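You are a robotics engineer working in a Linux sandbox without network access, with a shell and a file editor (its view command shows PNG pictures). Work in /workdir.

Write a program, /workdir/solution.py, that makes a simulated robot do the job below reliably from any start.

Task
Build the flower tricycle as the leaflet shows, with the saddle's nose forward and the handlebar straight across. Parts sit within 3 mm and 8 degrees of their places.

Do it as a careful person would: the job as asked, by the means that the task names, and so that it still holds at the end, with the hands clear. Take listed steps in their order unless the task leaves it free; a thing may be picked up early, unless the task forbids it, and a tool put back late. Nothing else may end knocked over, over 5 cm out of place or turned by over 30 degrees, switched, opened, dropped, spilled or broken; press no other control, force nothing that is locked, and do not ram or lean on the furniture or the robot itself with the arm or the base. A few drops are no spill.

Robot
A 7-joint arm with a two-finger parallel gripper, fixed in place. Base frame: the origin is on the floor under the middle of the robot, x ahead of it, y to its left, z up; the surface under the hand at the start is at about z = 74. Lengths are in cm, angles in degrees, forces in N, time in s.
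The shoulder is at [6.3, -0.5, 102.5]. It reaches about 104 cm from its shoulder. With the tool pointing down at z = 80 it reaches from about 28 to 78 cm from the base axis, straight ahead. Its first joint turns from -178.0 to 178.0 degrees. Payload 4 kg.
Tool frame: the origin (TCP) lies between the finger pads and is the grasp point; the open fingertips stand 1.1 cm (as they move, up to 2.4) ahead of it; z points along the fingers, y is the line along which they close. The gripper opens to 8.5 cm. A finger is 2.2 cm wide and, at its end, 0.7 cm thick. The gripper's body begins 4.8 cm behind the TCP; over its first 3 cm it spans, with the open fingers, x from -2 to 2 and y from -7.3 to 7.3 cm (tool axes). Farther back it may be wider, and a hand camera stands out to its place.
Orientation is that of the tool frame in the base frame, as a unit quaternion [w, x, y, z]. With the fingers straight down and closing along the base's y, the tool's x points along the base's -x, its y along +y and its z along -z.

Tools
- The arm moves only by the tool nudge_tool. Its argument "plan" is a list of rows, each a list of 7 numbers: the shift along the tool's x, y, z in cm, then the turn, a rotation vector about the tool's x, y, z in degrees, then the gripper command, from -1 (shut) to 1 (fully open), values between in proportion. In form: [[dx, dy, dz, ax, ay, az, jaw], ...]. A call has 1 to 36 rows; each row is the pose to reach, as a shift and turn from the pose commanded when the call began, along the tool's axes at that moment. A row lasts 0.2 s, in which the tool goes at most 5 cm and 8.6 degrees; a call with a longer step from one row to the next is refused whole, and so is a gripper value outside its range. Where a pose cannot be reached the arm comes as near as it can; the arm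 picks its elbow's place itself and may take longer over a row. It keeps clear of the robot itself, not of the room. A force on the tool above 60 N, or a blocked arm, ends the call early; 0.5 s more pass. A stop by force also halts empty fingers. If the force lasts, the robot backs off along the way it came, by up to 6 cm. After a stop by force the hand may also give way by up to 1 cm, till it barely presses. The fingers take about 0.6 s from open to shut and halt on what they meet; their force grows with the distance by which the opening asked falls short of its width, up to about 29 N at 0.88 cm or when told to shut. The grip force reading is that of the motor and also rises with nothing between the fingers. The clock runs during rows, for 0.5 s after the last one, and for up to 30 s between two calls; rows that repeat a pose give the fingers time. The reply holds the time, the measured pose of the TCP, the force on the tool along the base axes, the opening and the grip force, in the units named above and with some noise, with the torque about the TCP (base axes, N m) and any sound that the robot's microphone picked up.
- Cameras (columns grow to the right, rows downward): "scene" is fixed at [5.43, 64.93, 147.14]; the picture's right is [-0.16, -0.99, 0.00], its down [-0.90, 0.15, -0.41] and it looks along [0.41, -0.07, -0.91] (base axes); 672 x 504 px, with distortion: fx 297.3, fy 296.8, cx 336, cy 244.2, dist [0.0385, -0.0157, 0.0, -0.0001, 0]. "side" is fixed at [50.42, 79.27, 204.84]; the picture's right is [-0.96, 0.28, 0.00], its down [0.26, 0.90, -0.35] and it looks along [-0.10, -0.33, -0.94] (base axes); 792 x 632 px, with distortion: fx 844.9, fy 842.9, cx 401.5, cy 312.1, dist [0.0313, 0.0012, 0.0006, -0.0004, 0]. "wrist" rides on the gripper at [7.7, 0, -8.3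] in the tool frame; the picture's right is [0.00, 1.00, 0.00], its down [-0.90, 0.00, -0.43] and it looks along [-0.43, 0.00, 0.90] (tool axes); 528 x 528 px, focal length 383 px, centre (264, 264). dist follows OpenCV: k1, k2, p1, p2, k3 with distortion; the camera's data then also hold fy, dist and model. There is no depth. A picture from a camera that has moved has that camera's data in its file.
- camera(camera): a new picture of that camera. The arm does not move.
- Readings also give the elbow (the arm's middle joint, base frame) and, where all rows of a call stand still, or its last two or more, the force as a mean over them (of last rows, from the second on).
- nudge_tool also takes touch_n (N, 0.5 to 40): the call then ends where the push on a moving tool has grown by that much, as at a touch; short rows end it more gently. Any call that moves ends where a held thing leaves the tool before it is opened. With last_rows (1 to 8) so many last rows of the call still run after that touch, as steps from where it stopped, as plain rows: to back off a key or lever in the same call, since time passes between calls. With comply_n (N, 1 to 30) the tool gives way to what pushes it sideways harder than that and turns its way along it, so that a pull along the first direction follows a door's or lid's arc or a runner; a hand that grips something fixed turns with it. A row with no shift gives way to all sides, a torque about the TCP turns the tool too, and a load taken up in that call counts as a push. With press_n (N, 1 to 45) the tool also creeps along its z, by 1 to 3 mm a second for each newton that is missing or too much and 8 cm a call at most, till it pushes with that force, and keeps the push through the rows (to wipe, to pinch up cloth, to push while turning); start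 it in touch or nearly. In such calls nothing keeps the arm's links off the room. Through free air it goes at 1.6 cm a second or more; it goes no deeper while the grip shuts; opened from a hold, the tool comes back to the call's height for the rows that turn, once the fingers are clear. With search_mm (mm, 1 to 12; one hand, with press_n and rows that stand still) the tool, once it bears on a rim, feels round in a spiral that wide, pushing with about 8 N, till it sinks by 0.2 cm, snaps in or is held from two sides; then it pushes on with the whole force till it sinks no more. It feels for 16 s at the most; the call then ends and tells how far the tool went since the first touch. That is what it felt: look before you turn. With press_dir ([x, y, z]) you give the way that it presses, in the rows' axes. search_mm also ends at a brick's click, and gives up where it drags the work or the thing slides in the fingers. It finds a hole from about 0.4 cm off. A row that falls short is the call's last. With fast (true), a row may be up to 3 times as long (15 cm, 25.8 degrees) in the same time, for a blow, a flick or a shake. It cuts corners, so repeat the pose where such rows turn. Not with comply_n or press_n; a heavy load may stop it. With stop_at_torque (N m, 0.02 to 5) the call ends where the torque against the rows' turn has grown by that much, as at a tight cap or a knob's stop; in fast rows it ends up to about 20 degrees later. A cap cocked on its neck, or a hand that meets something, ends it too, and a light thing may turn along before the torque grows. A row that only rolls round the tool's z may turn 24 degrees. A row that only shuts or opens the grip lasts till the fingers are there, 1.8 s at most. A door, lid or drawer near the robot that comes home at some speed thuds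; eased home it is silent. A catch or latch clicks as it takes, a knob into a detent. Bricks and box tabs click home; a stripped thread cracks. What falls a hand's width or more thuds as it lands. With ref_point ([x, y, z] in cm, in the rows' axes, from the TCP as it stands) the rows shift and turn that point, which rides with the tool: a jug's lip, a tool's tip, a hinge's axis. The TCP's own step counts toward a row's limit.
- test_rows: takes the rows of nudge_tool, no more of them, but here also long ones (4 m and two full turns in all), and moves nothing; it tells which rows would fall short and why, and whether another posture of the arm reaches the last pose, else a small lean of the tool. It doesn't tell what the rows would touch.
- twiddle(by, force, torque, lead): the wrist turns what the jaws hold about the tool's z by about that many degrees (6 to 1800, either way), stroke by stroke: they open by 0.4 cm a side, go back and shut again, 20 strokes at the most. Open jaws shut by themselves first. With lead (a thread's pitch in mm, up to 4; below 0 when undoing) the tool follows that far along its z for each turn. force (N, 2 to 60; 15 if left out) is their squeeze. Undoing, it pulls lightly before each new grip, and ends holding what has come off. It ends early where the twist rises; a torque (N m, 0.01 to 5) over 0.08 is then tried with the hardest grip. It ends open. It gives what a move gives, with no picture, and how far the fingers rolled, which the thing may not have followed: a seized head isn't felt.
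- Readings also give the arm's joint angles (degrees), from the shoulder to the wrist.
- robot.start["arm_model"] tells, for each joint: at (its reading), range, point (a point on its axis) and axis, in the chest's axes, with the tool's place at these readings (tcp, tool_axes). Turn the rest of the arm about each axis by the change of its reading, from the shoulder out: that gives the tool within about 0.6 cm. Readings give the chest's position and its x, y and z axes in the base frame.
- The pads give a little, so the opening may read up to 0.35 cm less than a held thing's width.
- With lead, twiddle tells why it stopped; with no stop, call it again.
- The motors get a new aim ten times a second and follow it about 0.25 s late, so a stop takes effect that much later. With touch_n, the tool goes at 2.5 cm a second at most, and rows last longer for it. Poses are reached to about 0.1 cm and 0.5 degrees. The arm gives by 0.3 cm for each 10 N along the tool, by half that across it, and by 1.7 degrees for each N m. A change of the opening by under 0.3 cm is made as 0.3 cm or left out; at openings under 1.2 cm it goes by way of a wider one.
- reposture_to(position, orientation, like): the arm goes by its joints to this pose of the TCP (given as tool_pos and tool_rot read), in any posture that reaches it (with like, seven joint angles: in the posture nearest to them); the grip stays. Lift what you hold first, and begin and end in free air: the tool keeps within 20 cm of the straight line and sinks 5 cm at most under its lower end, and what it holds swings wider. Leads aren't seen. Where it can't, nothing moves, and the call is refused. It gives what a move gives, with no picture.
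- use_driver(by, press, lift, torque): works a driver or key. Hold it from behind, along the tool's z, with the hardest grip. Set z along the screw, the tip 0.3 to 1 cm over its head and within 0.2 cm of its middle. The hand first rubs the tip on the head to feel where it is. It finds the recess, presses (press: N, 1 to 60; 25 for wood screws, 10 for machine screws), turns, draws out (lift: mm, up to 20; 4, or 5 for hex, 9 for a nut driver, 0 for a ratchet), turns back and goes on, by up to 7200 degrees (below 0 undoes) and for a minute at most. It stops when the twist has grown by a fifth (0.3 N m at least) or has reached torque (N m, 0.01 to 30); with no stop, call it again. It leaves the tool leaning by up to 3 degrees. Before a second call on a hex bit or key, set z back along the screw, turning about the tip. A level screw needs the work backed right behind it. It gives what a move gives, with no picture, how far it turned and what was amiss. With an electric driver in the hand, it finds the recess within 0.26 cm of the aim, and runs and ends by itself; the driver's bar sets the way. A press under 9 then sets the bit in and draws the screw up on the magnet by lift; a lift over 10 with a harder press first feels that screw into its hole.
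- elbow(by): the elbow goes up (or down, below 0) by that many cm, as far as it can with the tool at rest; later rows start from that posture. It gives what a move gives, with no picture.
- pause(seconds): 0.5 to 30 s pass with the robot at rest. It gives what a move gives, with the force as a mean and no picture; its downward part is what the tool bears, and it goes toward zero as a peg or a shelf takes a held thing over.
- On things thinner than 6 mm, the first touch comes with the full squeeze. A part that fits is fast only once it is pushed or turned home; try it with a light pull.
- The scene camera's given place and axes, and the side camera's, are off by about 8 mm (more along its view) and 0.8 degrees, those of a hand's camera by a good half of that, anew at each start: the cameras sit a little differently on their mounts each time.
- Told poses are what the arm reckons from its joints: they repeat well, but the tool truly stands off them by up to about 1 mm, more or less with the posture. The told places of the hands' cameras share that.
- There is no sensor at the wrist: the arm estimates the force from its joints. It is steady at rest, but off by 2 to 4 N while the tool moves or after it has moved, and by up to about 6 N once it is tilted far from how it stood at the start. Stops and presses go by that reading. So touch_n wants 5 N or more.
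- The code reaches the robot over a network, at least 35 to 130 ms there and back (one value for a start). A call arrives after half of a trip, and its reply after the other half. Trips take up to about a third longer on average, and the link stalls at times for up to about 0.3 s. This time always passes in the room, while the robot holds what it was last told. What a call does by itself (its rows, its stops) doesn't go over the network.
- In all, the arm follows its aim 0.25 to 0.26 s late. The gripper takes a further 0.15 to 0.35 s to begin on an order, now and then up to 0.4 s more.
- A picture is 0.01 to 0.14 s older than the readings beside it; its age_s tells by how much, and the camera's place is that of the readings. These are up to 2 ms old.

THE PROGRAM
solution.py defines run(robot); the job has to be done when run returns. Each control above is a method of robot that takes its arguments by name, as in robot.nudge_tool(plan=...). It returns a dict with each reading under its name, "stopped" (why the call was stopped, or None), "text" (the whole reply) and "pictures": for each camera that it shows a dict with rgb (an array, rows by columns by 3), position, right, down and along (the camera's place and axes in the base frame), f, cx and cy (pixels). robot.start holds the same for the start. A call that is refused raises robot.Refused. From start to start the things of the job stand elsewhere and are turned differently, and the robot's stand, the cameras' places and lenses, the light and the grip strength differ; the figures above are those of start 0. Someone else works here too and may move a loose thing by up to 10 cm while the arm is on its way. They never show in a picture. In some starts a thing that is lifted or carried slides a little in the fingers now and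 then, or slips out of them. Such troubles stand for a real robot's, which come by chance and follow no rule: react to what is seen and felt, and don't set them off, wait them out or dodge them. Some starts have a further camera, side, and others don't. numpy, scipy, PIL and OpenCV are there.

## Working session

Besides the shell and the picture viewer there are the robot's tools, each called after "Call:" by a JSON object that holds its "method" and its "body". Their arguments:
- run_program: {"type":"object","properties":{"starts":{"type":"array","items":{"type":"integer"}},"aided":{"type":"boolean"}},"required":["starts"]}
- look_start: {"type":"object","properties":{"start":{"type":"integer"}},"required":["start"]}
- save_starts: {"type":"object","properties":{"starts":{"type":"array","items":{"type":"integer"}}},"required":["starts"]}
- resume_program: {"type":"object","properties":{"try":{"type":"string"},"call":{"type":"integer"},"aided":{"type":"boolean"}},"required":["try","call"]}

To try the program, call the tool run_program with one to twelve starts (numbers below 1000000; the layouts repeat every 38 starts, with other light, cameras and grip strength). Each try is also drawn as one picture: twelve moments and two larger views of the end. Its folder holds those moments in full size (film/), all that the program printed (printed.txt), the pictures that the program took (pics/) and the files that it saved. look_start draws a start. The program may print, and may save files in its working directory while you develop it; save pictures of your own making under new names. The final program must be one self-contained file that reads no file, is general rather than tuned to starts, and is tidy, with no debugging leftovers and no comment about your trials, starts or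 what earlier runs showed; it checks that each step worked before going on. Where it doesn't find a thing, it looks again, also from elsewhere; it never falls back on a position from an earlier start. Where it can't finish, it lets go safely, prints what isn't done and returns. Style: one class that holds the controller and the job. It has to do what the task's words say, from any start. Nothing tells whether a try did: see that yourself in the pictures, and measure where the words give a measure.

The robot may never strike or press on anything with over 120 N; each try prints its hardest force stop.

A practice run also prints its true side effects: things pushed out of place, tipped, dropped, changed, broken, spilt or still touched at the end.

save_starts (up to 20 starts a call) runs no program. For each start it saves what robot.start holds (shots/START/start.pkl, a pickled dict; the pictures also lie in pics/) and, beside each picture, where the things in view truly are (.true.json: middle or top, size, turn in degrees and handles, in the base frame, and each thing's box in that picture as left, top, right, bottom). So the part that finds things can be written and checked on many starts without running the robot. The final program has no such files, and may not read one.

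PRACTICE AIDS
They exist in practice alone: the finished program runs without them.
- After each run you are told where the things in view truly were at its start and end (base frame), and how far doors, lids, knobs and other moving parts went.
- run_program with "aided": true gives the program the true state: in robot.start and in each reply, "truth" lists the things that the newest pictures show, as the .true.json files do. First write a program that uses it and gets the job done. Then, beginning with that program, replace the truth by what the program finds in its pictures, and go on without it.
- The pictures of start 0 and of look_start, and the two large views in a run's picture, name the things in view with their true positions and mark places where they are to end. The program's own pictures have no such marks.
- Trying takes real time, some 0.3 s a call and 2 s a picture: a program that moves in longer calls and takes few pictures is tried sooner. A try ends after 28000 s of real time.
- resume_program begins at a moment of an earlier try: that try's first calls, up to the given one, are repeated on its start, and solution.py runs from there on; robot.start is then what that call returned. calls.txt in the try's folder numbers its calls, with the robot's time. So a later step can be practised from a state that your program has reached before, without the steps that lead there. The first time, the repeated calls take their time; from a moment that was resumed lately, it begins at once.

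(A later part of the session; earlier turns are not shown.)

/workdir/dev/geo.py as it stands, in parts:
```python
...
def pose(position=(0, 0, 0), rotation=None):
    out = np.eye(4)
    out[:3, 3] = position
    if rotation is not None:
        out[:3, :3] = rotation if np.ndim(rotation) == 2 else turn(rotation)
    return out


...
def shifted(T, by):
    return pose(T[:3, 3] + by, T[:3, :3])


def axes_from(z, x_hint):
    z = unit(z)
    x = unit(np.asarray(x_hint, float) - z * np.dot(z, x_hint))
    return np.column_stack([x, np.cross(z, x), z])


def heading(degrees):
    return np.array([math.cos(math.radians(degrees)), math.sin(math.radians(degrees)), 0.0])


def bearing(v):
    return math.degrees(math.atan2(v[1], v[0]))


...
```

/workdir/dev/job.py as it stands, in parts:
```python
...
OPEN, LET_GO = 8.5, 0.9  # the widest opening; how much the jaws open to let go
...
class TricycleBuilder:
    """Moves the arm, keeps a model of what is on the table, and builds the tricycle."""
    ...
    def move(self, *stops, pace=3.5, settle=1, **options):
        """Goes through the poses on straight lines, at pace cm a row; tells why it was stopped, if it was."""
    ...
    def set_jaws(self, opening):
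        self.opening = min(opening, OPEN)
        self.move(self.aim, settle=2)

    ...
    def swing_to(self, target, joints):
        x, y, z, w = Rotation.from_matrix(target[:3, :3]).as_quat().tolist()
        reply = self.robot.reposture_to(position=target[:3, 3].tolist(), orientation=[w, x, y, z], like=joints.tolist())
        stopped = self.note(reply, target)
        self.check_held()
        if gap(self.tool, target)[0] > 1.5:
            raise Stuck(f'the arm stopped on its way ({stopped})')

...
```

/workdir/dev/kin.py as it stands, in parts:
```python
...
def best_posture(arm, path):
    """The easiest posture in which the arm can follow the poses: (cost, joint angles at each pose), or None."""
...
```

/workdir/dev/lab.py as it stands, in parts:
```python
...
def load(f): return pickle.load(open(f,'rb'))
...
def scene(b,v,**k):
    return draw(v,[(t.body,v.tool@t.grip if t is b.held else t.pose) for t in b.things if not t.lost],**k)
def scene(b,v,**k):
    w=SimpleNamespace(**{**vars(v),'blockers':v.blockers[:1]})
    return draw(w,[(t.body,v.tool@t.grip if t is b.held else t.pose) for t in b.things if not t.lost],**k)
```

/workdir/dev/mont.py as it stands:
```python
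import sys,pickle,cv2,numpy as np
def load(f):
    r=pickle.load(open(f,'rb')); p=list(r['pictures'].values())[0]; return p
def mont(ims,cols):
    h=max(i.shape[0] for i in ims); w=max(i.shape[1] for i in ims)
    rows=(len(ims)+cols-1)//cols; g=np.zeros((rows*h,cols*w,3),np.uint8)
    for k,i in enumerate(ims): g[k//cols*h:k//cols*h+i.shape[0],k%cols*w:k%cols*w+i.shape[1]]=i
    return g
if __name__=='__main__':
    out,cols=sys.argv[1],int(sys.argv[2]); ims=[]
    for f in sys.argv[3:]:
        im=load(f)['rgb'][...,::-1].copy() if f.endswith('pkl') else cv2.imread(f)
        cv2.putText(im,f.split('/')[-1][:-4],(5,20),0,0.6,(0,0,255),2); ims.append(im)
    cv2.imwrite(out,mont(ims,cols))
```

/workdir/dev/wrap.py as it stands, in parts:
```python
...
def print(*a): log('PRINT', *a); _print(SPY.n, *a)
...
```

```bash
cd /workdir; cat dev/wrap.py dev/S dev/L dev/make.sh dev/lab.py dev/resume.py dev/t6.py; ls runs; sh dev/S 017_start33 0 200 | tail -60
```

```text
# ---------------------------------------------------------------- DEV WRAPPER
import pickle, time, traceback, base64
RESUME = None
NAMES = {'tricycle frame':'frame','coiled paper wheel':'wheel','red linchpin':'pin','orange paper rose':'rose','black saddle':'saddle','gold handlebar':'handlebar','blue-headed axle':'axle','woven flower holder':'holder','axle rest':'rest','wheel stand':'rack','leaflet':'leaflet','pin block':'block'}
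LOG = open('log.txt', 'w'); STATES = []
PLAIN = ('t','tool_pos','tool_rot','wrist_force','mean force','ft_torque','width','grasp_force','joint angles','elbow',"joints allow a turn about the tool's z of",'chest position','chest axes')
class Spy:
    def __init__(s, robot): s.r, s.start, s.Refused, s.n, s.t, s.truth, s.last, s.aim = robot, robot.start, robot.Refused, 0, 0, [], robot.start, None
    def __getattr__(s, name):
        def call(**k):
            try: r = getattr(s.r, name)(**k)
            except s.Refused as e: log('REFUSED', name, str(e)[:200]); raise
            s.n += 1; s.t = r.get('t', s.t)
            if name == 'camera': s.truth = r.get('truth', [])
            else:
                s.last = r
                o = {a: np.round(b, 1).tolist() for a, b in k.items() if a not in ('plan', 'position', 'orientation', 'like')}
                e = '' if s.aim is None or name != 'nudge_tool' else 'e' + str(np.round(r['tool_pos'] - s.aim[:3, 3], 2).tolist()).replace(' ', '')
                log('', name[:3], len(k.get('plan', [])), o or '', str(np.round(r['tool_pos'], 2).tolist()).replace(' ', ''), e, 'F' + str(r['wrist_force']).replace(' ', ''), 'w', r['width'], r['grasp_force'], np.round(r['joint angles']).astype(int) if name[:3] == 'rep' else '', *[l.replace('the force on the tool changed by as much as was asked', 'TOUCH').split('; the commanded')[0] for l in r['text'].split('\n') if l.split(':')[0] not in PLAIN])
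            return r
        return call
SPY = None
def log(*a):
    LOG.write(f'{SPY.n} {SPY.t:.0f} ' + ' '.join(map(str, a)) + '\n'); LOG.flush()
def f2(a): return str(np.round(a, 2).tolist()).replace(' ', '')
def err(thing, T=None):
    T = thing.pose if T is None else T; c = apply(T, thing.body.middle); L = [t for t in SPY.truth if NAMES.get(t['name']) == thing.kind]
    if not L: return ''
    t = min(L, key=lambda t: np.linalg.norm(c - t['centre'])); return f"err {f2(c - t['centre'])} tilt {angle(T[:3, 2], Z):.0f}/{t['tilt']}"
def tilt_of(T): return round(angle(T[:3, 2], -Z) * (1 if T[2, 0] >= -0.01 else -1))
class Dev(TricycleBuilder):
    def state(s):
        return dict(n=SPY.n, things=[{k: v for k, v in vars(t).items() if k != 'body'} for t in s.things], held=next((i for i, t in enumerate(s.things) if t is s.held), None),
                    slots=[next((i for i, t in enumerate(s.things) if t is sl.part), None) for sl in s.slots], truth=SPY.truth,
                    **{k: v for k, v in vars(s).items() if k not in ('robot', 'kit', 'steps', 'slots', 'parking', 'things', 'held', 'stand')})
    def snapshot(s):
        p, w = super().snapshot(); st = s.state(); st['picture'] = {k: v for k, v in p.items() if k != 'rgb'}; st['png'] = cv2.imencode('.png', p['rgb'])[1]
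        with open('states.pk', 'ab') as f: pickle.dump(st, f)
        log('PICTURE'); return p, w
    def move(s, *stops, **k):
        SPY.aim = stops[-1]; return super().move(*stops, **k)
    def locate(s, thing, views, *a):
        old = thing.pose; super().locate(thing, views, *a); log('locate', thing.kind, len(views), 'moved', f2(difference(thing.body, thing.pose, old)), err(thing))
    def locate_mounted(s, slot, views):
        r = super().locate_mounted(slot, views); p = slot.part; seat = s.nearest_seat(slot, p.pose)
        log('MOUNTED', slot.name, len(views), r, f2(np.r_[s.frame.pose[:3, :3].T @ (p.pose - seat)[:3, 3], gap(p.pose, seat)[1]]), err(p)); return r
    def measure_grip(s, views):
        p = s.held; old = p.grip; super().measure_grip(views); log('grip', p.kind, f2(difference(p.body, p.grip, old)), err(p, views[-1].tool @ p.grip))
    def advance(s, *a):
        with open('marks.pk', 'ab') as f: pickle.dump(s.state(), f)
        return super().advance(*a)
    def choose(s, slot):
        t = time.process_time(); p = super().choose(slot)
        if p is None: log('PLAN NONE'); return p
        log('PLAN', slot.name, 'to', p.target.slot.name if p.target.slot else 'table', 'cost %.1f' % p.cost, 'w', p.width, tilt_of(p.lying @ p.grasp), tilt_of(p.goal @ p.grasp), 'cpu %.0f' % (time.process_time() - t)); return p
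    def survey(s):
        if RESUME:
            st = pickle.loads(base64.b64decode(RESUME)); SPY.n = st['n']
            for k, v in st.items():
                if k not in ('n', 'things', 'held', 'slots', 'truth'): setattr(s, k, v)
            s.things = [SimpleNamespace(body=s.kit[t['kind']], **t) for t in st['things']]
            s.held = None if st['held'] is None else s.things[st['held']]
            for sl, i in zip(s.slots, st['slots']): sl.part = None if i is None else s.things[i]
            return
        super().survey(); log('SURVEY table %.2f' % s.table, f2(s.correction[:3, 3]), *[f'{t.kind}:' + ('LOST' if t.lost else str(np.round(apply(t.pose, t.body.middle), 1)) + '%.0f' % angle(t.pose[:3, 2], Z)) for t in s.things])
_print = print
def print(*a): log('PRINT', *a); _print(SPY.n, *a)
def run(robot):
    global SPY
    SPY = Spy(robot); np.set_printoptions(suppress=True, linewidth=200)
    if RESUME: SPY.start = pickle.loads(base64.b64decode(START))
    try: Dev(SPY).build()
    except Exception: log(traceback.format_exc()); _print(traceback.format_exc()[-500:])
    log('END cpu %.0f' % time.process_time())
#!/bin/sh
# S run : plans, troubles and pushes
grep -E "PLAN|MOUNTED|PRINT|REFUSED|END|touch_n': 8|press_n|heard|Error|stopped" /workdir/runs/$1/log.txt | awk -v a=${2:-0} '$1>=a' | sed 's/  */ /g' | cut -d' ' -f1,3- | cut -c1-${3:-260}
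#!/bin/sh
# L run from to : compact log
grep -v PICTURE /workdir/runs/$1/log.txt | awk -v a=${2:-0} -v b=${3:-99999} '$1>=a && $1<=b' | sed 's/ e\[[^]]*\]//; s/  */ /g' | cut -d' ' -f1,3- | cut -c1-${4:-220}
cd /workdir/dev; cat geo.py kin.py models.py palette.py vision.py plan.py job.py ${1:-wrap.py} > ../solution.py; python3 -m py_compile ../solution.py; rm -rf ../__pycache__; wc -l ../solution.py
import pickle,sys,glob,os,time
for _f in ['geo','kin','models','palette','vision','plan','job']:
    if os.path.exists(f'/workdir/dev/{_f}.py'): exec(compile(open(f'/workdir/dev/{_f}.py').read(),_f+'.py','exec'))
sys.path.insert(0,'/workdir/dev')
from mont import mont
from scipy.optimize import least_squares
np.set_printoptions(precision=3,suppress=True,linewidth=160)
KIT=make_kit()
SETS=[0,1,10,12,13,14,16,18,19,25,28]
NAMES={'tricycle frame':'frame','coiled paper wheel':'wheel','red linchpin':'pin','orange paper rose':'rose','black saddle':'saddle','gold handlebar':'handlebar','blue-headed axle':'axle','woven flower holder':'holder','axle rest':'rest','wheel stand':'rack','leaflet':'leaflet','pin block':'block'}
def true_pose(t):
    k=NAMES[t['name']]; c=np.array(t['centre']); y=t['yaw']; b=KIT[k]
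    if k in('frame','rack','block','holder','leaflet'): return k,pose([c[0],c[1],74],Z*y)
    if k=='rest': return k,pose([c[0],c[1],74],Z*(y-90))
    R=turn(Z*y)@turn(X*t['tilt'])
    if k=='saddle' and t['tilt']: return k,None
    if k=='rose' and t['tilt'] not in (0,180): return k,None
    return k,pose(c-R@b.middle,R)
def start_of(s): return pickle.load(open(f'/workdir/shots/{s}/start.pkl','rb'))
def told_mount(s):
    st=start_of(s); return pose([7.7,0,-8.3],(inverse(tool_of(st))@camera_pose(st['pictures']['wrist']))[:3,:3])
def load(f): return pickle.load(open(f,'rb'))
def draw(v,items,scale=2,crop=None,step=2.5,name=None,others=()):
    im=v.rgb[...,::-1]; x0=y0=0
    if crop is not None:
        c=pixels_of(v,apply(items[0][1],items[0][0].middle)); x0,y0=[int(np.clip(k-crop/2,0,528-crop)) for k in c]; im=im[y0:y0+crop,x0:x0+crop]
    im=cv2.resize(np.ascontiguousarray(im),None,fx=scale,fy=scale,interpolation=cv2.INTER_CUBIC)
    for body,T in items:
        e,o,P,_=outline_of(body,apply(inverse(T),v.camera[:3,3]),step/v.focal); P=apply(T,P)
        P=P[(P-v.camera[:3,3])@v.camera[:3,2]>1]
        if len(P): P=P[unblocked(v,P,others,0.06)]
        for u in (pixels_of(v,P)-[x0,y0]+0.5)*scale-0.5:
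            if abs(u).max()<4000: cv2.circle(im,(int(u[0]*16),int(u[1]*16)),10,(255,0,255),-1,cv2.LINE_AA,4)
    if name: cv2.putText(im,name,(5,20),0,0.6,(0,0,255),2)
    return im
def load_set(s,D=np.eye(4),pat='*'):
    fs=sorted(glob.glob(f'/workdir/data/v{s}/{pat}.pkl')); rs=[load(f) for f in fs]
    al=[load(f) for f in sorted(glob.glob(f'/workdir/data/v{s}/s*.pkl'))]
    tone=np.median(np.concatenate([table_tones(r['pictures']['wrist']['rgb']) for r in al]),0); M=told_mount(s); out=[]
    dl=np.mean([r['pictures']['wrist']['position']-apply(tool_of(r['last']),[7.7,0,-8.3]) for r in al],0)
    for f,r in zip(fs,rs):
        v=view_of(r['pictures']['wrist'],tone); v.told=shifted(v.camera,-dl); v.tool=v.told@inverse(M); v.camera=v.told@D; v.opening=r['last']['width']
        v.blockers=[(finger_shape(v.opening),v.tool)]; v.free=cover(v,v.blockers); v.name=f'{s}:'+f.split('/')[-1][:-4]; v.truth=[true_pose(t) for t in r['truth']]; v.raw=r['truth']; v.tone=tone; out.append(v)
    return out
def states(run):
    out=[]
    with open(f'/workdir/runs/{run}/states.pk','rb') as f:
        while True:
            try: out.append(pickle.load(f))
            except EOFError: return out
_B={}
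def restore(st,run):
    s=int(run.split('start')[1])%38
    if s not in _B: _B[s]=TricycleBuilder(SimpleNamespace(start=start_of(s)))
    b=_B[s]
    for k,v in st.items():
        if k not in('n','things','held','slots','truth','picture','png'): setattr(b,k,v)
    b.things=[SimpleNamespace(body=b.kit[t['kind']],**t) for t in st['things']]
    b.held=None if st['held'] is None else b.things[st['held']]
    for sl,i in zip(b.slots,st['slots']): sl.part=None if i is None else b.things[i]
    return b
def shot(st): return {**st['picture'],'rgb':cv2.imdecode(st['png'],1)},st['width']
def at(run,n,back=1):
    S=[s for s in states(run) if s['n']<=n][-back:]; V=[restore(s,run).view_from(*shot(s)) for s in S]; return restore(S[-1],run),V,S[-1]['truth']
def scene(b,v,**k):
    return draw(v,[(t.body,v.tool@t.grip if t is b.held else t.pose) for t in b.things if not t.lost],**k)
def scene(b,v,**k):
    w=SimpleNamespace(**{**vars(v),'blockers':v.blockers[:1]})
    return draw(w,[(t.body,v.tool@t.grip if t is b.held else t.pose) for t in b.things if not t.lost],**k)
# python3 dev/resume.py run n : builds solution.py to go on from the last mark <= n
import pickle,sys,base64,os,numpy as np
run,n=sys.argv[1],int(sys.argv[2]); M=[]
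with open(f'/workdir/runs/{run}/marks.pk','rb') as f:
    while True:
        try: M.append(pickle.load(f))
        except EOFError: break
st=[m for m in M if m['n']<=n][-1]
s0=pickle.load(open(f"/workdir/shots/{int(run.split('start')[1])%38}/start.pkl",'rb')); p=s0['pictures']['wrist']; p['rgb']=p['rgb'][::8,::8]; s0['pictures']={'wrist':p}
w=open('/workdir/dev/wrap.py').read().replace('RESUME = None',f'RESUME = {base64.b64encode(pickle.dumps(st))!r}\nSTART = {base64.b64encode(pickle.dumps(s0))!r}')
open('/workdir/dev/wrap_r.py','w').write(w); os.system('sh /workdir/dev/make.sh wrap_r.py'); print('resume at call',st['n'])
exec(open('/workdir/dev/lab.py').read())
import json
def true_things(b,s):
    tr=[]
    for f in glob.glob(f'/workdir/shots/{s}/pics/*.true.json'):
        j=json.load(open(f)); j=j if isinstance(j,list) else j.get('things',j)
        for t in j:
            if not any(t['name']==u['name'] and np.linalg.norm(np.subtract(t['centre'],u['centre']))<0.3 for u in tr): tr.append(t)
    b.things=[]
    for t in tr:
        k,T=true_pose(t); body=b.kit[k]
        if T is None:
            r=min(body.rests,key=lambda r:abs(angle(r.up,Z)-t['tilt'])+(0 if k!='saddle' else 10*abs(apply(r.pose,body.middle)[2]+74-t['centre'][2])))
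            T=pose(Z*74,Z*(t['yaw']))@r.pose; T=shifted(T,(t['centre']-apply(T,body.middle))*[1,1,0])
        b.things.append(SimpleNamespace(kind=k,body=body,pose=T,lost=False))
    L=b.all_of('leaflet'); f=b.all_of('frame')[0].pose
    a=0 if s in (11,12,13,15,18) else 45
    b.table_outline=np.float32([(heading(a)*u+heading(a+90)*v)[:2] for u,v in [(27,-55),(95,-55),(95,55),(27,55)]])
if __name__=='__main__':
  for s in map(int,sys.argv[1:] or range(38)):
    b=TricycleBuilder(SimpleNamespace(start=start_of(s))); true_things(b,s); o=[]; t0=time.time(); fr=b.all_of('frame')[0]
    tg=b.nearer_places(fr)
    if tg: plan=b.plan(fr,tg,40); o.append('PULL%.1f/%.1f'%(gap(plan.goal,fr.pose)[0],plan.cost)); fr.pose=plan.goal
    for slot in b.steps:
        txt=slot.kind[:2]+':'
        for _ in range(4):
            plan=b.choose(slot) or b.clear_way(slot)
            if not plan: txt+='NONE'; break
            if plan.part.kind!=slot.kind: txt+='!'+plan.part.kind
            if not plan.target.slot: txt+='w%.1f:'%plan.width
            p=plan.part; P=plan.lying@plan.grasp; a=angle(P[:3,2],-Z)*(1 if P[2,0]>=-0.01 else -1); G=plan.goal@plan.grasp; c=angle(G[:3,2],-Z)*(1 if G[2,0]>=-0.01 else -1)
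            txt+=f"{plan.cost:.0f}"+(f"({a:.0f},{c:.0f})" if max(abs(a),abs(c))>25 else ''); p.pose=plan.goal; b.parking.part=None
            if plan.target.slot: plan.target.slot.part=p
            if plan.target.slot is slot: break
            txt+='P' if plan.target.slot else 'A'
        o.append(txt)
    print(s,'%.0fs'%(time.time()-t0),*o,flush=True)
003_start11
004_start11
005_start11
006_start11
007_start2
007_start9
008_start2
008_start8
009_start0
009_start1
009_start10
009_start12
009_start13
009_start14
009_start16
009_start18
009_start19
009_start25
009_start28
009_start33
010_start17
010_start18
011_start17
011_start18
012_start11
012_start18
013_start11
013_start18
014_start11
015_start11
016_start11
017_start0
017_start28
017_start33
155 MOUNTED head tube 1 True [0.0,-0.01,0.03,0.53] err [0.05,-0.06,0.17] tilt 0/6
155 PLAN right linchpin to right linchpin cost 0.9 w 1.58 0 0 cpu 4
160 MOUNTED head tube 1 True [-0.07,-0.01,-0.26,3.5] err [-0.03,-0.01,-0.12] tilt 3/6
162 MOUNTED head tube 2 True [-0.09,0.03,-0.14,4.25] err [-0.02,0.03,-0.0] tilt 4/6
175 nud 9 {'touch_n': 8} [12.24,32.69,83.82] e[0.03,0.04,0.15] F[1.0,1.0,1.1] w 1.56 25.6 stopped in row 9: TOUCH
179 MOUNTED right linchpin 1 True [0.08,-0.01,-0.03,4.52] err [-0.02,0.01,0.03] tilt 5/6
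179 PLAN front wheel to front wheel cost 2.2 w 1.46 -15 0 cpu 2
198 nud 11 {'touch_n': 8} [31.23,29.52,84.28] e[-0.02,0.04,0.26] F[-1.5,0.1,5.6] w 1.4 29.8 
202 MOUNTED front wheel 1 True [0.04,-0.01,-0.05,0.11] err [0.01,0.11,-0.01] tilt 90/90
202 PLAN front axle to front axle cost 2.9 w 1.99 0 15 cpu 2
221 nud 9 {'touch_n': 8} [27.38,22.89,82.08] e[0.0,-0.0,0.01] F[-0.9,0.6,-0.5] w 2.0 28.5 
223 nud 13 {'touch_n': 8} [29.33,25.77,82.03] e[-0.01,-0.0,-0.02] F[-0.8,0.6,0.1] w 2.0 28.3 
227 MOUNTED front axle 1 True [-0.02,0.03,-0.0,0.36] err [0.17,0.15,0.16] tilt 90/90
227 PLAN flower holder to flower holder cost 0.9 w 4.1 0 0 cpu 0
246 nud 7 {'touch_n': 8} [16.6,39.23,85.43] e[-0.06,-0.01,0.27] F[-0.8,-0.1,6.2] w 3.84 26.3 
250 MOUNTED flower holder 1 True [-0.02,0.08,-0.07,1.14] err [-0.03,0.02,-0.03] tilt 1/0
250 PLAN left rose to left rose cost 0.7 w 3.45 -8 -8 cpu 3
259 nud 3 [66.51,37.39,79.28] e[0.05,0.02,0.11] F[0.0,-0.4,3.6] w 3.13 25.4 heard: crack
269 nud 10 {'touch_n': 8} [17.92,40.96,88.55] e[0.0,0.03,0.27] F[-0.2,-0.4,6.6] w 3.13 25.7 
273 MOUNTED left rose 1 True [0.01,-0.02,0.01,1.05] err [0.1,0.03,0.07] tilt 1/0
273 PLAN right rose to table cost 17.4 w 3.45 60 -35 cpu 29
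291 PLAN right rose to right rose cost 9.0 w 3.45 -27 62 cpu 5
302 REFUSED reposture_to it found no way there; nothing moved
302 REFUSED reposture_to it found no way there; nothing moved
302 REFUSED reposture_to it found no way there; nothing moved
302 PRINT right rose: the arm found no way to a pose
302 PLAN right rose to right rose cost 10.7 w 3.45 -27 62 cpu 0
302 REFUSED reposture_to it found no way there; nothing moved
302 REFUSED reposture_to it found no way there; nothing moved
302 REFUSED reposture_to it found no way there; nothing moved
302 PRINT right rose: the arm found no way to a pose
302 PLAN right rose to table cost 4.9 w 3.45 -27 -13 cpu 30
308 PLAN right rose to right rose cost 2.0 w 3.45 37 -26 cpu 4
320 rep 0 [3.64,54.73,96.38] F[-0.4,0.6,0.6] w 2.39 0.2 [ 92 28 5 86 -10 54 33] heard: thud stopped: the held thing left the tool
320 PRINT right rose: the rose left the fingers
323 PLAN right rose to right rose cost 7.9 w 3.45 -38 47 cpu 6
340 nud 10 {'touch_n': 8} [16.41,38.53,90.39] e[-0.04,-0.03,1.98] F[0.6,0.4,1.0] w 3.2 24.4 stopped in row 5: TOUCH
342 PRINT right rose: the rose did not go in
342 PLAN right rose to right rose cost 3.3 w 3.45 -35 50 cpu 0
351 nud 10 {'touch_n': 8} [16.5,38.58,90.38] e[0.04,0.02,1.97] F[-0.1,-0.9,0.6] w 3.2 24.9 stopped in row 5: TOUCH
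352 nud 2 {'press_n': 8, 'search_mm': 3, 'press_dir': [-0.8, 0.0, 0.6]} [16.43,38.45,89.9] e[-0.07,-0.13,-0.48] F[0.6,-3.0,7.9] w 3.08 26.9 the tool went since the first touch: [-0.08, -0.14, -0.46] h
354 PRINT right rose: the rose did not go in
354 PLAN right rose to right rose cost 3.5 w 3.45 -33 52 cpu 0
363 nud 10 {'touch_n': 8} [16.79,38.34,89.95] e[0.02,0.01,1.35] F[0.8,1.4,1.0] w 3.04 26.8 stopped in row 7: TOUCH
365 PRINT right rose: the rose did not go in
365 PLAN right rose to right rose cost 3.5 w 3.45 -30 55 cpu 0
374 nud 10 {'touch_n': 8} [16.84,38.38,89.91] e[0.02,0.05,1.3] F[0.5,-0.1,1.3] w 3.04 26.8 stopped in row 8: TOUCH
376 PRINT right rose: the rose did not go in
376 PLAN right rose to right rose cost 3.5 w 3.45 -30 55 cpu 0
385 nud 10 {'touch_n': 8} [16.78,38.33,89.91] e[-0.01,0.01,1.3] F[0.8,-0.3,0.5] w 3.04 26.7 stopped in row 8: TOUCH
387 PRINT right rose: the rose did not go in
387 PLAN right rose to right rose cost 3.5 w 3.45 -30 55 cpu 0
396 nud 10 {'touch_n': 8} [16.89,38.37,89.59] e[-0.03,-0.01,1.17] F[0.8,-0.3,-0.1] w 3.08 19.7 stopped in row 8: TOUCH
398 PRINT right rose: the rose did not go in
398 PLAN right rose to right rose cost 5.5 w 3.45 -31 54 cpu 0
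405 PRINT right rose: the hand has no room at the seat
406 nud 25 {'touch_n': 7} [16.83,38.36,89.28] e[-0.03,-0.03,10.16] F[0.4,0.4,0.4] w 3.08 19.2 stopped in row 6: TOUCH
407 nud 3 [16.83,38.36,89.28] e[0.0,0.0,0.0] F[0.5,0.5,-0.2] w 4.32 0.1 heard: thud, thud
409 PRINT Not done: right rose, saddle, handlebar
409 END cpu 240
```

```bash
cd /workdir; sh dev/L 017_start33 250 273; grep -h -i "crack" runs/*/log.txt runs/*/printed.txt | head; ls runs/017_start33; cat runs/017_start33/calls.txt | sed -n 255,262p | cut -c1-250; for r in 017_start0 017_start28 016_start11; do echo $r; grep -E " w 3\.[0-4]" runs/$r/log.txt | awk '{print $1}' | head -0; done
```

```text
250 locate frame 1 moved [-0.02,0.01,0.01,-0.08,0.02,0.18] err [-0.03,-0.04,0.04] tilt 0/0
250 MOUNTED flower holder 1 True [-0.02,0.08,-0.07,1.14] err [-0.03,0.02,-0.03] tilt 1/0
250 PLAN left rose to left rose cost 0.7 w 3.45 -8 -8 cpu 3
251 nud 2 [16.77,39.23,95.45] F[-1.1,0.7,-1.0] w 5.04 0.0 
252 rep 0 [63.59,34.6,95.56] F[-0.8,0.5,0.7] w 5.04 0.0 [ 34 55 -1 35 8 88 106]
253 nud 3 [63.57,34.62,95.57] F[-0.7,0.6,0.7] w 8.51 0.1 
254 locate rose 1 moved [0.03,-0.05,0.0,-0.05,-0.04,-0.0] err [-0.17,0.04,0.05] tilt 0/0
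255 nud 5 [65.96,37.82,84.11] F[0.3,0.3,-0.2] w 4.53 0.0 
256 locate rose 2 moved [-0.01,-0.0,0.01,-0.06,-0.12,0.0] err [-0.18,0.04,0.05] tilt 0/0
257 nud 11 {'touch_n': 9} [66.49,37.34,79.17] F[0.2,-0.1,1.2] w 4.53 0.0 
259 nud 3 [66.51,37.39,79.28] F[0.0,-0.4,3.6] w 3.13 25.4 heard: crack
260 nud 5 [66.43,37.38,82.17] F[-0.6,1.2,-0.1] w 3.13 25.0 
261 nud 5 [64.12,35.75,98.19] F[0.4,2.4,-1.5] w 3.13 25.5 
262 rep 0 [17.83,40.98,99.6] F[0.2,0.6,0.1] w 3.13 24.4 [ 70 22 -1 88 -5 75 -43]
263 locate frame 1 moved [0.06,0.1,0.0,0.18,-0.08,0.02] err [0.04,0.06,0.04] tilt 0/0
263 grip rose [0.01,-0.02,0.02,-0.68,-0.46,0.01] err [0.12,0.14,0.15] tilt 1/1
264 nud 3 [17.92,40.91,95.83] F[0.2,0.5,1.4] w 3.13 25.1 
265 locate frame 2 moved [0.0,0.0,0.0,0.04,-0.04,0.01] err [0.04,0.06,0.04] tilt 0/0
265 grip rose [0.0,-0.01,0.01,-0.25,-0.16,-0.04] err [0.12,0.13,0.06] tilt 0/1
266 nud 4 [17.88,40.91,90.89] F[-1.0,0.6,1.0] w 3.13 25.1 
267 locate frame 3 moved [-0.0,-0.01,0.0,-0.01,0.01,0.01] err [0.03,0.05,0.05] tilt 0/0
267 grip rose [0.0,-0.0,0.0,-0.11,0.01,0.07] err [0.07,0.12,0.15] tilt 0/1
268 nud 2 [17.89,40.92,90.92] F[-1.0,0.3,0.7] w 3.13 24.8 
269 nud 10 {'touch_n': 8} [17.92,40.96,88.55] F[-0.2,-0.4,6.6] w 3.13 25.7 
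270 locate frame 1 moved [-0.0,-0.01,-0.0,-0.01,0.04,-0.02] err [0.03,0.04,0.04] tilt 0/0
270 grip rose [0.0,-0.0,-0.01,0.62,0.3,-0.1] err [0.12,0.09,0.12] tilt 1/2
271 nud 3 [17.91,40.94,88.57] F[0.0,0.5,0.2] w 4.37 0.1 
272 nud 6 [18.53,41.08,93.27] F[-0.2,0.6,-0.4] w 4.37 0.0 
273 locate frame 1 moved [0.01,0.01,0.01,0.0,-0.04,-0.03] err [0.04,0.05,0.05] tilt 0/0
273 MOUNTED left rose 1 True [0.01,-0.02,0.01,1.05] err [0.1,0.03,0.07] tilt 1/0
273 PLAN right rose to table cost 17.4 w 3.45 60 -35 cpu 29
259 544  nud 3  [66.51,37.39,79.28] e[0.05,0.02,0.11] F[0.0,-0.4,3.6] w 3.13 25.4  heard: crack
352 811  nud 2 {'press_n': 8, 'search_mm': 3, 'press_dir': [-0.8, 0.0, 0.6]} [16.43,38.45,89.9] e[-0.07,-0.13,-0.48] F[0.6,-3.0,7.9] w 3.08 26.9  the tool went since the first touch: [-0.08, -0.14, -0.46] heard: crack
calls.txt
film
film.png
log.txt
marks.pk
pics
printed.txt
solution.py
states.pk
255 538.6 s nudge_tool
256 538.8 s camera
257 542.1 s nudge_tool
258 542.2 s camera
259 544.4 s nudge_tool
260 546.1 s nudge_tool
261 547.7 s nudge_tool
262 556.1 s reposture_to
017_start0
017_start28
016_start11
```

```bash
cd /workdir; for r in 017_start0 017_start28 017_start33 016_start11 015_start11; do echo $r; grep -E "PLAN|nud 3 " runs/$r/log.txt | grep -A3 -E "PLAN.*(rose|holder)" | sed 's/ e\[[^]]*\]//; s/  */ /g' | cut -c1-150; done
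```

```text
017_start0
276 570 PLAN flower holder to flower holder cost 7.2 w 4.1 0 0 cpu 3
277 574 nud 3 [35.17,47.58,95.44] F[0.3,1.1,-0.7] w 2.88 0.0 
279 580 nud 3 [50.42,16.08,95.45] F[1.7,0.8,-1.4] w 8.51 0.1 
285 588 nud 3 [53.41,13.39,78.18] F[2.1,1.5,0.2] w 4.0 22.7 
--
299 606 PLAN left rose to left rose cost 0.7 w 3.45 0 1 cpu 4
302 618 nud 3 [53.51,44.95,95.41] F[1.4,-1.2,0.7] w 8.51 0.1 
308 626 nud 3 [57.17,43.41,79.19] F[0.5,0.3,1.8] w 3.36 22.7 
313 638 nud 3 [22.52,33.99,95.78] F[1.7,0.9,0.7] w 3.36 23.0 
--
322 647 PLAN right rose to right rose cost 0.6 w 3.45 0 0 cpu 3
325 656 nud 3 [56.0,11.06,95.43] F[1.3,0.5,-0.7] w 8.51 0.2 
331 662 nud 3 [59.36,8.76,79.15] F[1.2,0.3,0.8] w 3.36 23.5 
336 681 nud 3 [25.96,32.59,95.91] F[0.1,0.8,0.6] w 3.36 22.7 
017_start28
208 417 PLAN flower holder to flower holder cost 1.0 w 4.1 -8 -7 cpu 0
209 418 nud 3 [60.91,39.96,95.53] F[0.5,-0.4,-0.8] w 2.85 0.1 
211 424 nud 3 [75.34,-0.76,95.63] F[-0.6,1.2,-0.7] w 8.52 0.0 
217 432 nud 3 [78.92,0.98,77.57] F[0.8,-0.2,1.7] w 3.87 26.5 
--
231 449 PLAN left rose to left rose cost 0.6 w 3.45 0 0 cpu 6
234 463 nud 3 [63.17,3.28,95.51] F[-0.8,0.2,-0.6] w 8.52 0.1 
240 470 nud 3 [63.45,7.21,79.23] F[0.6,-0.5,-0.2] w 3.24 29.1 
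245 478 nud 3 [45.25,32.78,95.85] F[0.8,1.3,1.2] w 3.24 29.6 
--
254 488 PLAN right rose to right rose cost 3.7 w 3.45 7 72 cpu 2
257 495 nud 3 [61.86,31.49,95.62] F[1.1,0.0,1.1] w 8.52 0.0 
263 504 nud 3 [64.94,34.16,77.45] F[0.9,0.9,0.5] w 3.24 26.0 
275 519 nud 3 [48.78,28.76,87.42] F[0.7,2.2,3.0] w 4.41 0.0 
017_start33
227 489 PLAN flower holder to flower holder cost 0.9 w 4.1 0 0 cpu 0
228 491 nud 3 [30.39,24.96,95.83] F[-0.4,1.2,-0.8] w 2.88 0.1 
230 495 nud 3 [50.03,9.86,95.49] F[-0.5,1.2,0.7] w 8.51 0.1 
236 503 nud 3 [50.97,5.94,77.52] F[-0.3,0.0,-0.2] w 3.84 26.2 
--
250 526 PLAN left rose to left rose cost 0.7 w 3.45 -8 -8 cpu 3
253 536 nud 3 [63.57,34.62,95.57] F[-0.7,0.6,0.7] w 8.51 0.1 
259 544 nud 3 [66.51,37.39,79.28] F[0.0,-0.4,3.6] w 3.13 25.4 heard: crack
264 558 nud 3 [17.92,40.91,95.83] F[0.2,0.5,1.4] w 3.13 25.1 
--
273 568 PLAN right rose to table cost 17.4 w 3.45 60 -35 cpu 29
276 608 nud 3 [60.4,4.51,95.52] F[-1.1,1.4,1.4] w 8.51 0.0 
282 617 nud 3 [64.39,7.94,76.43] F[-1.5,1.1,0.8] w 3.36 24.8 
290 633 nud 3 [-9.49,67.3,77.13] F[-0.2,0.8,0.2] w 4.39 0.0 
291 635 PLAN right rose to right rose cost 9.0 w 3.45 -27 62 cpu 5
294 651 nud 3 [-3.1,65.6,95.98] F[-1.0,0.2,-0.2] w 8.51 0.1 
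300 659 nud 3 [-7.38,68.49,77.6] F[-0.3,0.0,2.3] w 3.24 27.9 
302 663 PLAN right rose to right rose cost 10.7 w 3.45 -27 62 cpu 0
302 663 PLAN right rose to table cost 4.9 w 3.45 -27 -13 cpu 30
307 705 nud 3 [-8.42,66.44,77.86] F[-1.5,0.4,0.6] w 4.37 0.0 
308 706 PLAN right rose to right rose cost 2.0 w 3.45 37 -26 cpu 4
311 726 nud 3 [-6.41,61.78,95.63] F[-1.0,0.2,-0.5] w 8.51 0.0 
317 734 nud 3 [-7.03,66.31,76.9] F[-0.6,0.0,0.8] w 3.08 26.4 
321 743 nud 3 [3.59,54.73,96.33] F[-1.0,0.6,0.8] w 8.49 0.1 
323 747 PLAN right rose to right rose cost 7.9 w 3.45 -38 47 cpu 6
330 766 nud 3 [8.1,41.37,77.03] F[-0.6,1.6,0.9] w 3.29 26.2 
342 785 nud 3 [16.45,38.58,91.4] F[0.3,-0.3,-1.2] w 3.2 24.6 
342 785 PLAN right rose to right rose cost 3.3 w 3.45 -35 50 cpu 0
346 789 nud 3 [16.46,38.48,95.95] F[0.4,-1.2,-0.3] w 3.2 24.6 
354 813 PLAN right rose to right rose cost 3.5 w 3.45 -33 52 cpu 0
355 814 nud 3 [16.48,38.48,98.22] F[0.5,-1.1,-1.7] w 3.04 26.6 
365 824 PLAN right rose to right rose cost 3.5 w 3.45 -30 55 cpu 0
376 836 PLAN right rose to right rose cost 3.5 w 3.45 -30 55 cpu 0
387 847 PLAN right rose to right rose cost 3.5 w 3.45 -30 55 cpu 0
398 858 PLAN right rose to right rose cost 5.5 w 3.45 -31 54 cpu 0
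407 868 nud 3 [16.83,38.36,89.28] F[0.5,0.5,-0.2] w 4.32 0.1 heard: thud, thud
016_start11
210 0 PLAN flower holder to flower holder cost 0.7 w 4.0 0 0 cpu 0
211 446 nud 3 [38.79,-9.77,95.8] F[1.0,0.2,-0.7] w 2.89 0.1 
213 450 nud 3 [30.13,-41.58,95.42] F[0.8,0.4,0.2] w 8.53 0.1 
219 459 nud 3 [33.41,-39.15,77.49] F[-0.2,-0.6,0.7] w 3.91 27.0 
--
233 476 PLAN flower holder to flower holder cost 0.1 w 4.0 7 7 cpu 0
234 477 nud 3 [41.03,9.95,97.19] F[0.1,-0.8,-1.2] w 3.91 26.3 
246 488 nud 3 [40.98,9.97,87.61] F[0.0,-1.2,-1.8] w 3.91 26.0 
246 488 PLAN flower holder to flower holder cost 0.6 w 4.0 12 12 cpu 0
247 489 nud 3 [40.92,9.97,97.25] F[0.9,-0.1,-1.3] w 3.91 26.7 
259 500 nud 3 [40.81,9.91,87.45] F[-1.0,-2.0,-1.9] w 3.91 26.5 
259 500 PLAN flower holder to flower holder cost 1.0 w 4.0 14 14 cpu 0
260 501 nud 3 [40.75,9.88,96.78] F[-0.8,-0.2,-2.0] w 3.91 26.2 
270 520 nud 3 [40.87,9.94,85.79] F[0.9,-1.1,0.3] w 4.93 0.1 
272 522 PLAN left rose to left rose cost 0.7 w 3.4 0 0 cpu 5
275 538 nud 3 [67.42,-18.26,95.44] F[-0.6,-0.3,-0.4] w 8.53 0.2 
281 545 nud 3 [66.74,-22.23,79.18] F[-0.6,0.1,1.5] w 3.26 26.7 
283 549 nud 3 [66.7,-22.25,82.14] F[-0.1,0.5,-1.2] w 8.53 0.1 
286 554 PLAN left rose to left rose cost 0.7 w 3.4 0 0 cpu 4
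293 575 nud 3 [34.21,-31.28,79.21] F[-1.1,0.5,2.0] w 3.26 27.3 
298 584 nud 3 [42.81,10.16,95.8] F[-1.2,-0.9,-1.2] w 3.26 26.7 
305 592 nud 3 [42.81,10.12,88.52] F[-1.3,-1.3,-0.2] w 4.32 0.1 
307 594 PLAN right rose to right rose cost 8.0 w 3.4 20 78 cpu 3
310 607 nud 3 [66.57,-27.77,95.85] F[-0.7,0.8,-1.2] w 8.53 0.1 
316 614 nud 3 [68.19,-22.97,77.61] F[-0.7,-0.4,-0.7] w 3.33 25.4 
321 625 PLAN right rose to table cost 3.5 w 3.4 20 14 cpu 27
327 664 nud 3 [34.95,52.09,78.36] F[0.1,-1.3,0.3] w 4.32 0.0 
328 666 PLAN right rose to right rose cost 1.9 w 3.4 37 -27 cpu 5
331 686 nud 3 [32.26,48.33,95.6] F[-1.0,-0.6,-0.6] w 8.53 0.0 
337 693 nud 3 [34.61,52.5,76.84] F[0.0,0.0,-1.0] w 3.2 22.3 
342 705 nud 3 [39.39,9.66,95.77] F[0.1,-1.0,0.4] w 3.2 22.4 
015_start11
```

```bash
cd /workdir; cat runs/017_start33/printed.txt | tail -20; ls runs/017_start33/pics | tail -3; ls runs/017_start33/film; ls /workdir; grep -n "heard" runs/*/log.txt | cut -c1-200
```

```text
302 right rose: the arm found no way to a pose
302 right rose: the arm found no way to a pose
320 right rose: the rose left the fingers
342 right rose: the rose did not go in
354 right rose: the rose did not go in
365 right rose: the rose did not go in
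376 right rose: the rose did not go in
387 right rose: the rose did not go in
398 right rose: the rose did not go in
405 right rose: the hand has no room at the seat
409 Not done: right rose, saddle, handlebar
451_wrist.png
453_wrist.json
453_wrist.png
00_0s.png
01_34s.png
02_103s.png
03_133s.png
04_192s.png
05_251s.png
06_297s.png
07_370s.png
08_463s.png
09_597s.png
10_737s.png
11_871s.png
data
dev
pics
runs
shots
solution.py
start0
runs/011_start18/log.txt:89:76 190   repos 0  [ 46.02   0.61 103.07] F [1.5, -1.2, -2.5] w 0.5 0.1 [   2   14    2   94    0   72 -109] the held thing left the tool; the commanded pose is now the meas
runs/013_start18/log.txt:428:306 620  rep 0  [50.41,-12.88,100.65]  F[2.5,-0.3,-1.8] w 2.48 0.0 [-16  23   1  84  -1  73  44] heard: thud stopped: the held thing left the tool
runs/017_start33/log.txt:390:259 544  nud 3  [66.51,37.39,79.28] e[0.05,0.02,0.11] F[0.0,-0.4,3.6] w 3.13 25.4  heard: crack
runs/017_start33/log.txt:482:320 741  rep 0  [3.64,54.73,96.38]  F[-0.4,0.6,0.6] w 2.39 0.2 [ 92  28   5  86 -10  54  33] heard: thud stopped: the held thing left the tool
runs/017_start33/log.txt:534:352 811  nud 2 {'press_n': 8, 'search_mm': 3, 'press_dir': [-0.8, 0.0, 0.6]} [16.43,38.45,89.9] e[-0.07,-0.13,-0.48] F[0.6,-3.0,7.9] w 3.08 26.9  the tool went since the f
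runs/017_start33/log.txt:640:407 868  nud 3  [16.83,38.36,89.28] e[0.0,0.0,0.0] F[0.5,0.5,-0.2] w 4.32 0.1  heard: thud, thud
```

```bash
cd /workdir; cat > dev/e2.py <<'E'

def run(robot):
    b = TricycleBuilder(robot)
    tr = robot.start['truth']
    roses = [t for t in tr if 'rose' in t['name'] and t['tilt'] == 0]
    holder = [t for t in tr if 'holder' in t['name']]
    print(roses[:1], holder)
    def trial(T, asks, wide):
        hi = shifted(T, Z * (97 - T[2, 3]))
        b.opening = wide
        b.move(shifted(b.aim, Z * max(0, 97 - b.aim[2, 3])))
        b.swing_to(hi, best_posture(b.arm, [hi, T])[1][0])
        b.move(T, pace=2)
        for a in asks:
            b.set_jaws(wide)
            b.opening = a
            rows = [[0, 0, 0, 0, 0, 0, 2 * a / OPEN - 1]] * 3
            r = robot.nudge_tool(plan=rows)
            r2 = robot.pause(seconds=1)
            print(a, r['width'], r['grasp_force'], r2['width'], r2['grasp_force'], r2['wrist_force'], 'crack' in r['text'] + r2['text'])
        b.set_jaws(wide)
        b.move(hi)
    for t in roses[:1]:
        c = np.array(t['centre'])
        for yaw in (0, 22):
            T = pose([c[0], c[1], c[2] + 2.5], axes_from(-Z, -heading(bearing(c) + yaw)))
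            print('rose', c, yaw)
            trial(T, [3.6, 3.5, 3.4, 3.3, 3.2, 3.1, 3.0, 2.9], 4.6)
    for t in holder:
        c = np.array(t['centre'])
        T = pose([c[0], c[1], 77.6], axes_from(-Z, heading(t['yaw'] + 90)))
        if T[:3, 0] @ c > 0: T = T @ pose(rotation=Z * 180)
        trial(T, [4.1, 4.0, 3.9, 3.8, 3.7, 3.6, 3.5], 5.3)
E
sh dev/make.sh e2.py; python3 - <<'E'
import json,glob
for s in (33,0,28):
    j=json.load(open(glob.glob(f'/workdir/shots/{s}/pics/*scene.true.json')[0])); j=j if isinstance(j,list) else j.get('things',j)
    print([(t['name'],t['centre'],t['tilt'],t.get('size')) for t in j if 'rose' in t['name'] or 'holder' in t['name']])
E
```

```text
1937 ../solution.py
[('orange paper rose', [64.3, 9.2, 76.2], 180, [3.6, 3.6, 4.4]), ('orange paper rose', [66.8, 37.2, 76.2], 0, [3.6, 3.6, 4.4]), ('woven flower holder', [50.8, 5.9, 75.7], 0, [4.1, 7.6, 3.4])]
[('orange paper rose', [57.2, 43.4, 76.2], 0, [3.6, 3.6, 4.4]), ('orange paper rose', [59.4, 8.6, 76.2], 0, [3.6, 3.6, 4.4]), ('woven flower holder', [52.8, 12.7, 75.7], 0, [4.1, 7.6, 3.4])]
[('orange paper rose', [65.6, 33.3, 75.2], 63, [3.6, 3.6, 4.4]), ('orange paper rose', [63.3, 7.2, 76.2], 0, [3.6, 3.6, 4.4]), ('woven flower holder', [79.1, 0.9, 75.7], 0, [4.1, 7.6, 3.4])]
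```

```bash
cd /workdir; sed -i 's/c\[2\] + 2.5/c[2] + 2.9/' dev/e2.py; sh dev/make.sh e2.py
```

```text
1937 ../solution.py
```

Call:
{"method": "run_program", "body": {"starts": [33,0], "aided": true}}

```text
start 33: the program crashed; ended at 1 s after 1 calls; force stops 0; side effects: none; picture: runs/018_start33/film.png
truly, at the start (base frame, cm): tricycle frame middle [23.9, 34.3, 80.5], turned -34.0 degrees; coiled paper wheel middle [0.8, 48.9, 79.1], turned -37.0 degrees; coiled paper wheel middle [4.7, 54.0, 79.1], turned -37.0 degrees; coiled paper wheel middle [8.3, 59.4, 79.1], turned -37.0 degrees; red linchpin middle [46.7, 33.0, 74.8], turned -56.0 degrees; orange paper rose middle [64.3, 9.2, 76.2], turned 156.0 degrees; red linchpin middle [44.3, 41.9, 74.8], turned -84.0 degrees; orange paper rose middle [66.8, 37.2, 76.2], turned -73.0 degrees; black saddle middle [42.4, 14.5, 76.1], turned -134.0 degrees; gold handlebar middle [61.0, 21.9, 77.5], turned -41.0 degrees; blue-headed axle middle [37.6, 19.8, 76.1], turned -49.0 degrees; woven flower holder middle [50.8, 5.9, 75.7], turned -79.0 degrees; pin block middle [53.2, 23.2, 75.2], turned -41.0 degrees; axle rest middle [37.2, 19.4, 75.1], turned -48.0 degrees; leaflet middle [44.9, 68.2, 87.3], turned -33.0 degrees
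truly, at the end (base frame, cm): tricycle frame middle [23.9, 34.3, 80.5], turned -34.0 degrees; coiled paper wheel middle [0.8, 48.9, 79.1], turned -37.0 degrees; coiled paper wheel middle [4.7, 54.0, 79.1], turned -37.0 degrees; coiled paper wheel middle [8.3, 59.4, 79.1], turned -37.0 degrees; red linchpin middle [46.7, 33.0, 74.8], turned -56.0 degrees; orange paper rose middle [64.3, 9.2, 76.2], turned 156.0 degrees; red linchpin middle [44.3, 41.9, 74.8], turned -84.0 degrees; orange paper rose middle [66.8, 37.2, 76.2], turned -73.0 degrees; black saddle middle [42.4, 14.5, 76.1], turned -134.0 degrees; gold handlebar middle [61.0, 21.9, 77.5], turned -41.0 degrees; blue-headed axle middle [37.6, 19.8, 76.1], turned -49.0 degrees; woven flower holder middle [50.8, 5.9, 75.7], turned -79.0 degrees; pin block middle [53.2, 23.2, 75.2], turned -41.0 degrees; axle rest middle [37.2, 19.4, 75.1], turned -48.0 degrees; leaflet middle [44.9, 68.2, 87.3], turned -33.0 degrees
[{'name': 'orange paper rose', 'centre': [66.8, 37.2, 76.2], 'size': [3.6, 3.6, 4.4], 'yaw': -73.0, 'tilt': 0, 'foot_top_z': [74.0, 78.4]}] [{'name': 'woven flower holder', 'centre': [50.8, 5.9, 75.7], 'size': [4.1, 7.6, 3.4], 'yaw': -79.0, 'tilt': 0, 'foot_top_z': [74.0, 77.4]}]
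rose [66.8 37.2 76.2] 0
Traceback (most recent call last):
  File "solution.py", line 1932, in run
    trial(T, [3.6, 3.5, 3.4, 3.3, 3.2, 3.1, 3.0, 2.9], 4.6)
    ~~~~~^^^^^^^^^^^^^^^^^^^^^^^^^^^^^^^^^^^^^^^^^^^^^^^^^^
  File "solution.py", line 1916, in trial
    b.swing_to(hi, best_posture(b.arm, [hi, T])[1][0])
                   ~~~~~~~~~~~~~~~~~~~~~~~~~~~~^^^
TypeError: 'NoneType' object is not subscriptable

start 0: the program ran to its end; ended at 183 s after 84 calls; force stops 0; side effects: none; picture: runs/018_start0/film.png
truly, at the start (base frame, cm): tricycle frame middle [27.9, 41.2, 80.5], turned 65.0 degrees; coiled paper wheel middle [5.3, 50.6, 79.1], turned -52.0 degrees; coiled paper wheel middle [10.4, 54.6, 79.1], turned -52.0 degrees; coiled paper wheel middle [15.3, 58.9, 79.1], turned -52.0 degrees; red linchpin middle [41.7, 38.0, 74.8], turned -36.0 degrees; orange paper rose middle [57.2, 43.4, 76.2], turned 45.0 degrees; red linchpin middle [70.8, 20.3, 74.8], turned 166.0 degrees; orange paper rose middle [59.4, 8.6, 76.2], turned -167.0 degrees; black saddle middle [47.8, 14.7, 76.3], turned -77.0 degrees; gold handlebar middle [64.6, 26.0, 77.5], turned -45.0 degrees; blue-headed axle middle [37.4, 20.5, 76.1], turned -67.0 degrees; woven flower holder middle [52.8, 12.7, 75.7], turned 137.0 degrees; pin block middle [56.9, 27.9, 75.2], turned -45.0 degrees; axle rest middle [36.9, 20.3, 75.1], turned -67.0 degrees
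truly, at the end (base frame, cm): tricycle frame middle [27.9, 41.2, 80.5], turned 65.0 degrees; coiled paper wheel middle [5.3, 50.6, 79.1], turned -52.0 degrees; coiled paper wheel middle [10.4, 54.6, 79.1], turned -52.0 degrees; coiled paper wheel middle [15.3, 58.9, 79.1], turned -52.0 degrees; red linchpin middle [50.2, 50.9, 74.8], turned -38.0 degrees; orange paper rose middle [63.9, 51.0, 76.2], turned -140.0 degrees; red linchpin middle [70.8, 20.3, 74.8], turned 166.0 degrees; orange paper rose middle [59.4, 8.6, 76.2], turned -167.0 degrees; black saddle middle [46.9, 14.1, 75.2], turned -61.0 degrees; gold handlebar middle [64.6, 26.0, 77.5], turned -45.0 degrees; blue-headed axle middle [37.4, 20.5, 76.1], turned -67.0 degrees; woven flower holder middle [52.8, 13.2, 75.7], turned 140.0 degrees; pin block middle [56.9, 27.9, 75.2], turned -45.0 degrees; axle rest middle [36.9, 20.3, 75.1], turned -67.0 degrees
[{'name': 'orange paper rose', 'centre': [57.2, 43.4, 76.2], 'size': [3.6, 3.6, 4.4], 'yaw': 45.0, 'tilt': 0, 'foot_top_z': [74.0, 78.4]}] [{'name': 'woven flower holder', 'centre': [52.8, 12.7, 75.7], 'size': [4.1, 7.6, 3.4], 'yaw': 137.0, 'tilt': 0, 'foot_top_z': [74.0, 77.4]}]
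rose [57.2 43.4 76.2] 0
3.6 3.65 0.1 3.65 0.0 [0.8, 0.0, 0.6] False
3.5 3.52 0.0 3.52 0.0 [0.9, 0.0, 0.7] False
3.4 3.49 0.8 3.49 1.1 [0.9, 0.0, 0.7] False
3.3 3.49 3.7 3.49 3.4 [0.8, -0.1, 0.9] False
3.2 3.46 5.5 3.46 5.5 [0.9, 0.0, 1.0] False
3.1 3.46 7.6 3.46 7.7 [0.8, -0.2, 0.9] False
3.0 3.46 7.5 3.46 8.6 [1.0, -0.3, 0.7] False
2.9 3.46 11.2 3.46 11.4 [1.0, -0.2, 3.2] False
rose [57.2 43.4 76.2] 22
3.6 3.58 0.1 3.58 0.1 [1.5, -0.5, 0.5] False
3.5 3.52 0.0 3.52 0.0 [1.6, -0.4, 0.5] False
3.4 3.39 0.1 3.39 0.0 [1.5, -0.4, 0.5] False
3.3 3.33 0.0 3.33 0.0 [1.5, -0.6, 0.6] False
3.2 3.2 0.1 3.2 0.1 [1.5, -0.4, 0.5] False
3.1 3.14 0.0 3.14 0.0 [1.4, -0.4, 0.6] False
3.0 3.01 0.1 3.01 0.1 [1.4, -0.4, 0.5] False
2.9 2.91 0.0 2.91 0.0 [1.4, -0.5, 0.6] False
4.1 4.54 3.1 4.54 3.5 [3.0, -1.0, 8.3] False
4.0 4.48 2.9 4.48 2.6 [1.1, 2.2, 7.0] False
3.9 4.35 2.9 4.35 3.0 [0.5, 0.5, 5.4] False
3.8 4.19 2.3 4.19 2.6 [0.3, 1.6, 6.1] False
3.7 4.06 3.2 4.06 3.4 [0.1, 1.4, 7.8] False
3.6 3.81 2.4 3.81 2.0 [-0.1, 1.3, 9.4] False
3.5 3.52 0.7 3.52 0.7 [0.3, 2.6, 6.2] False
```

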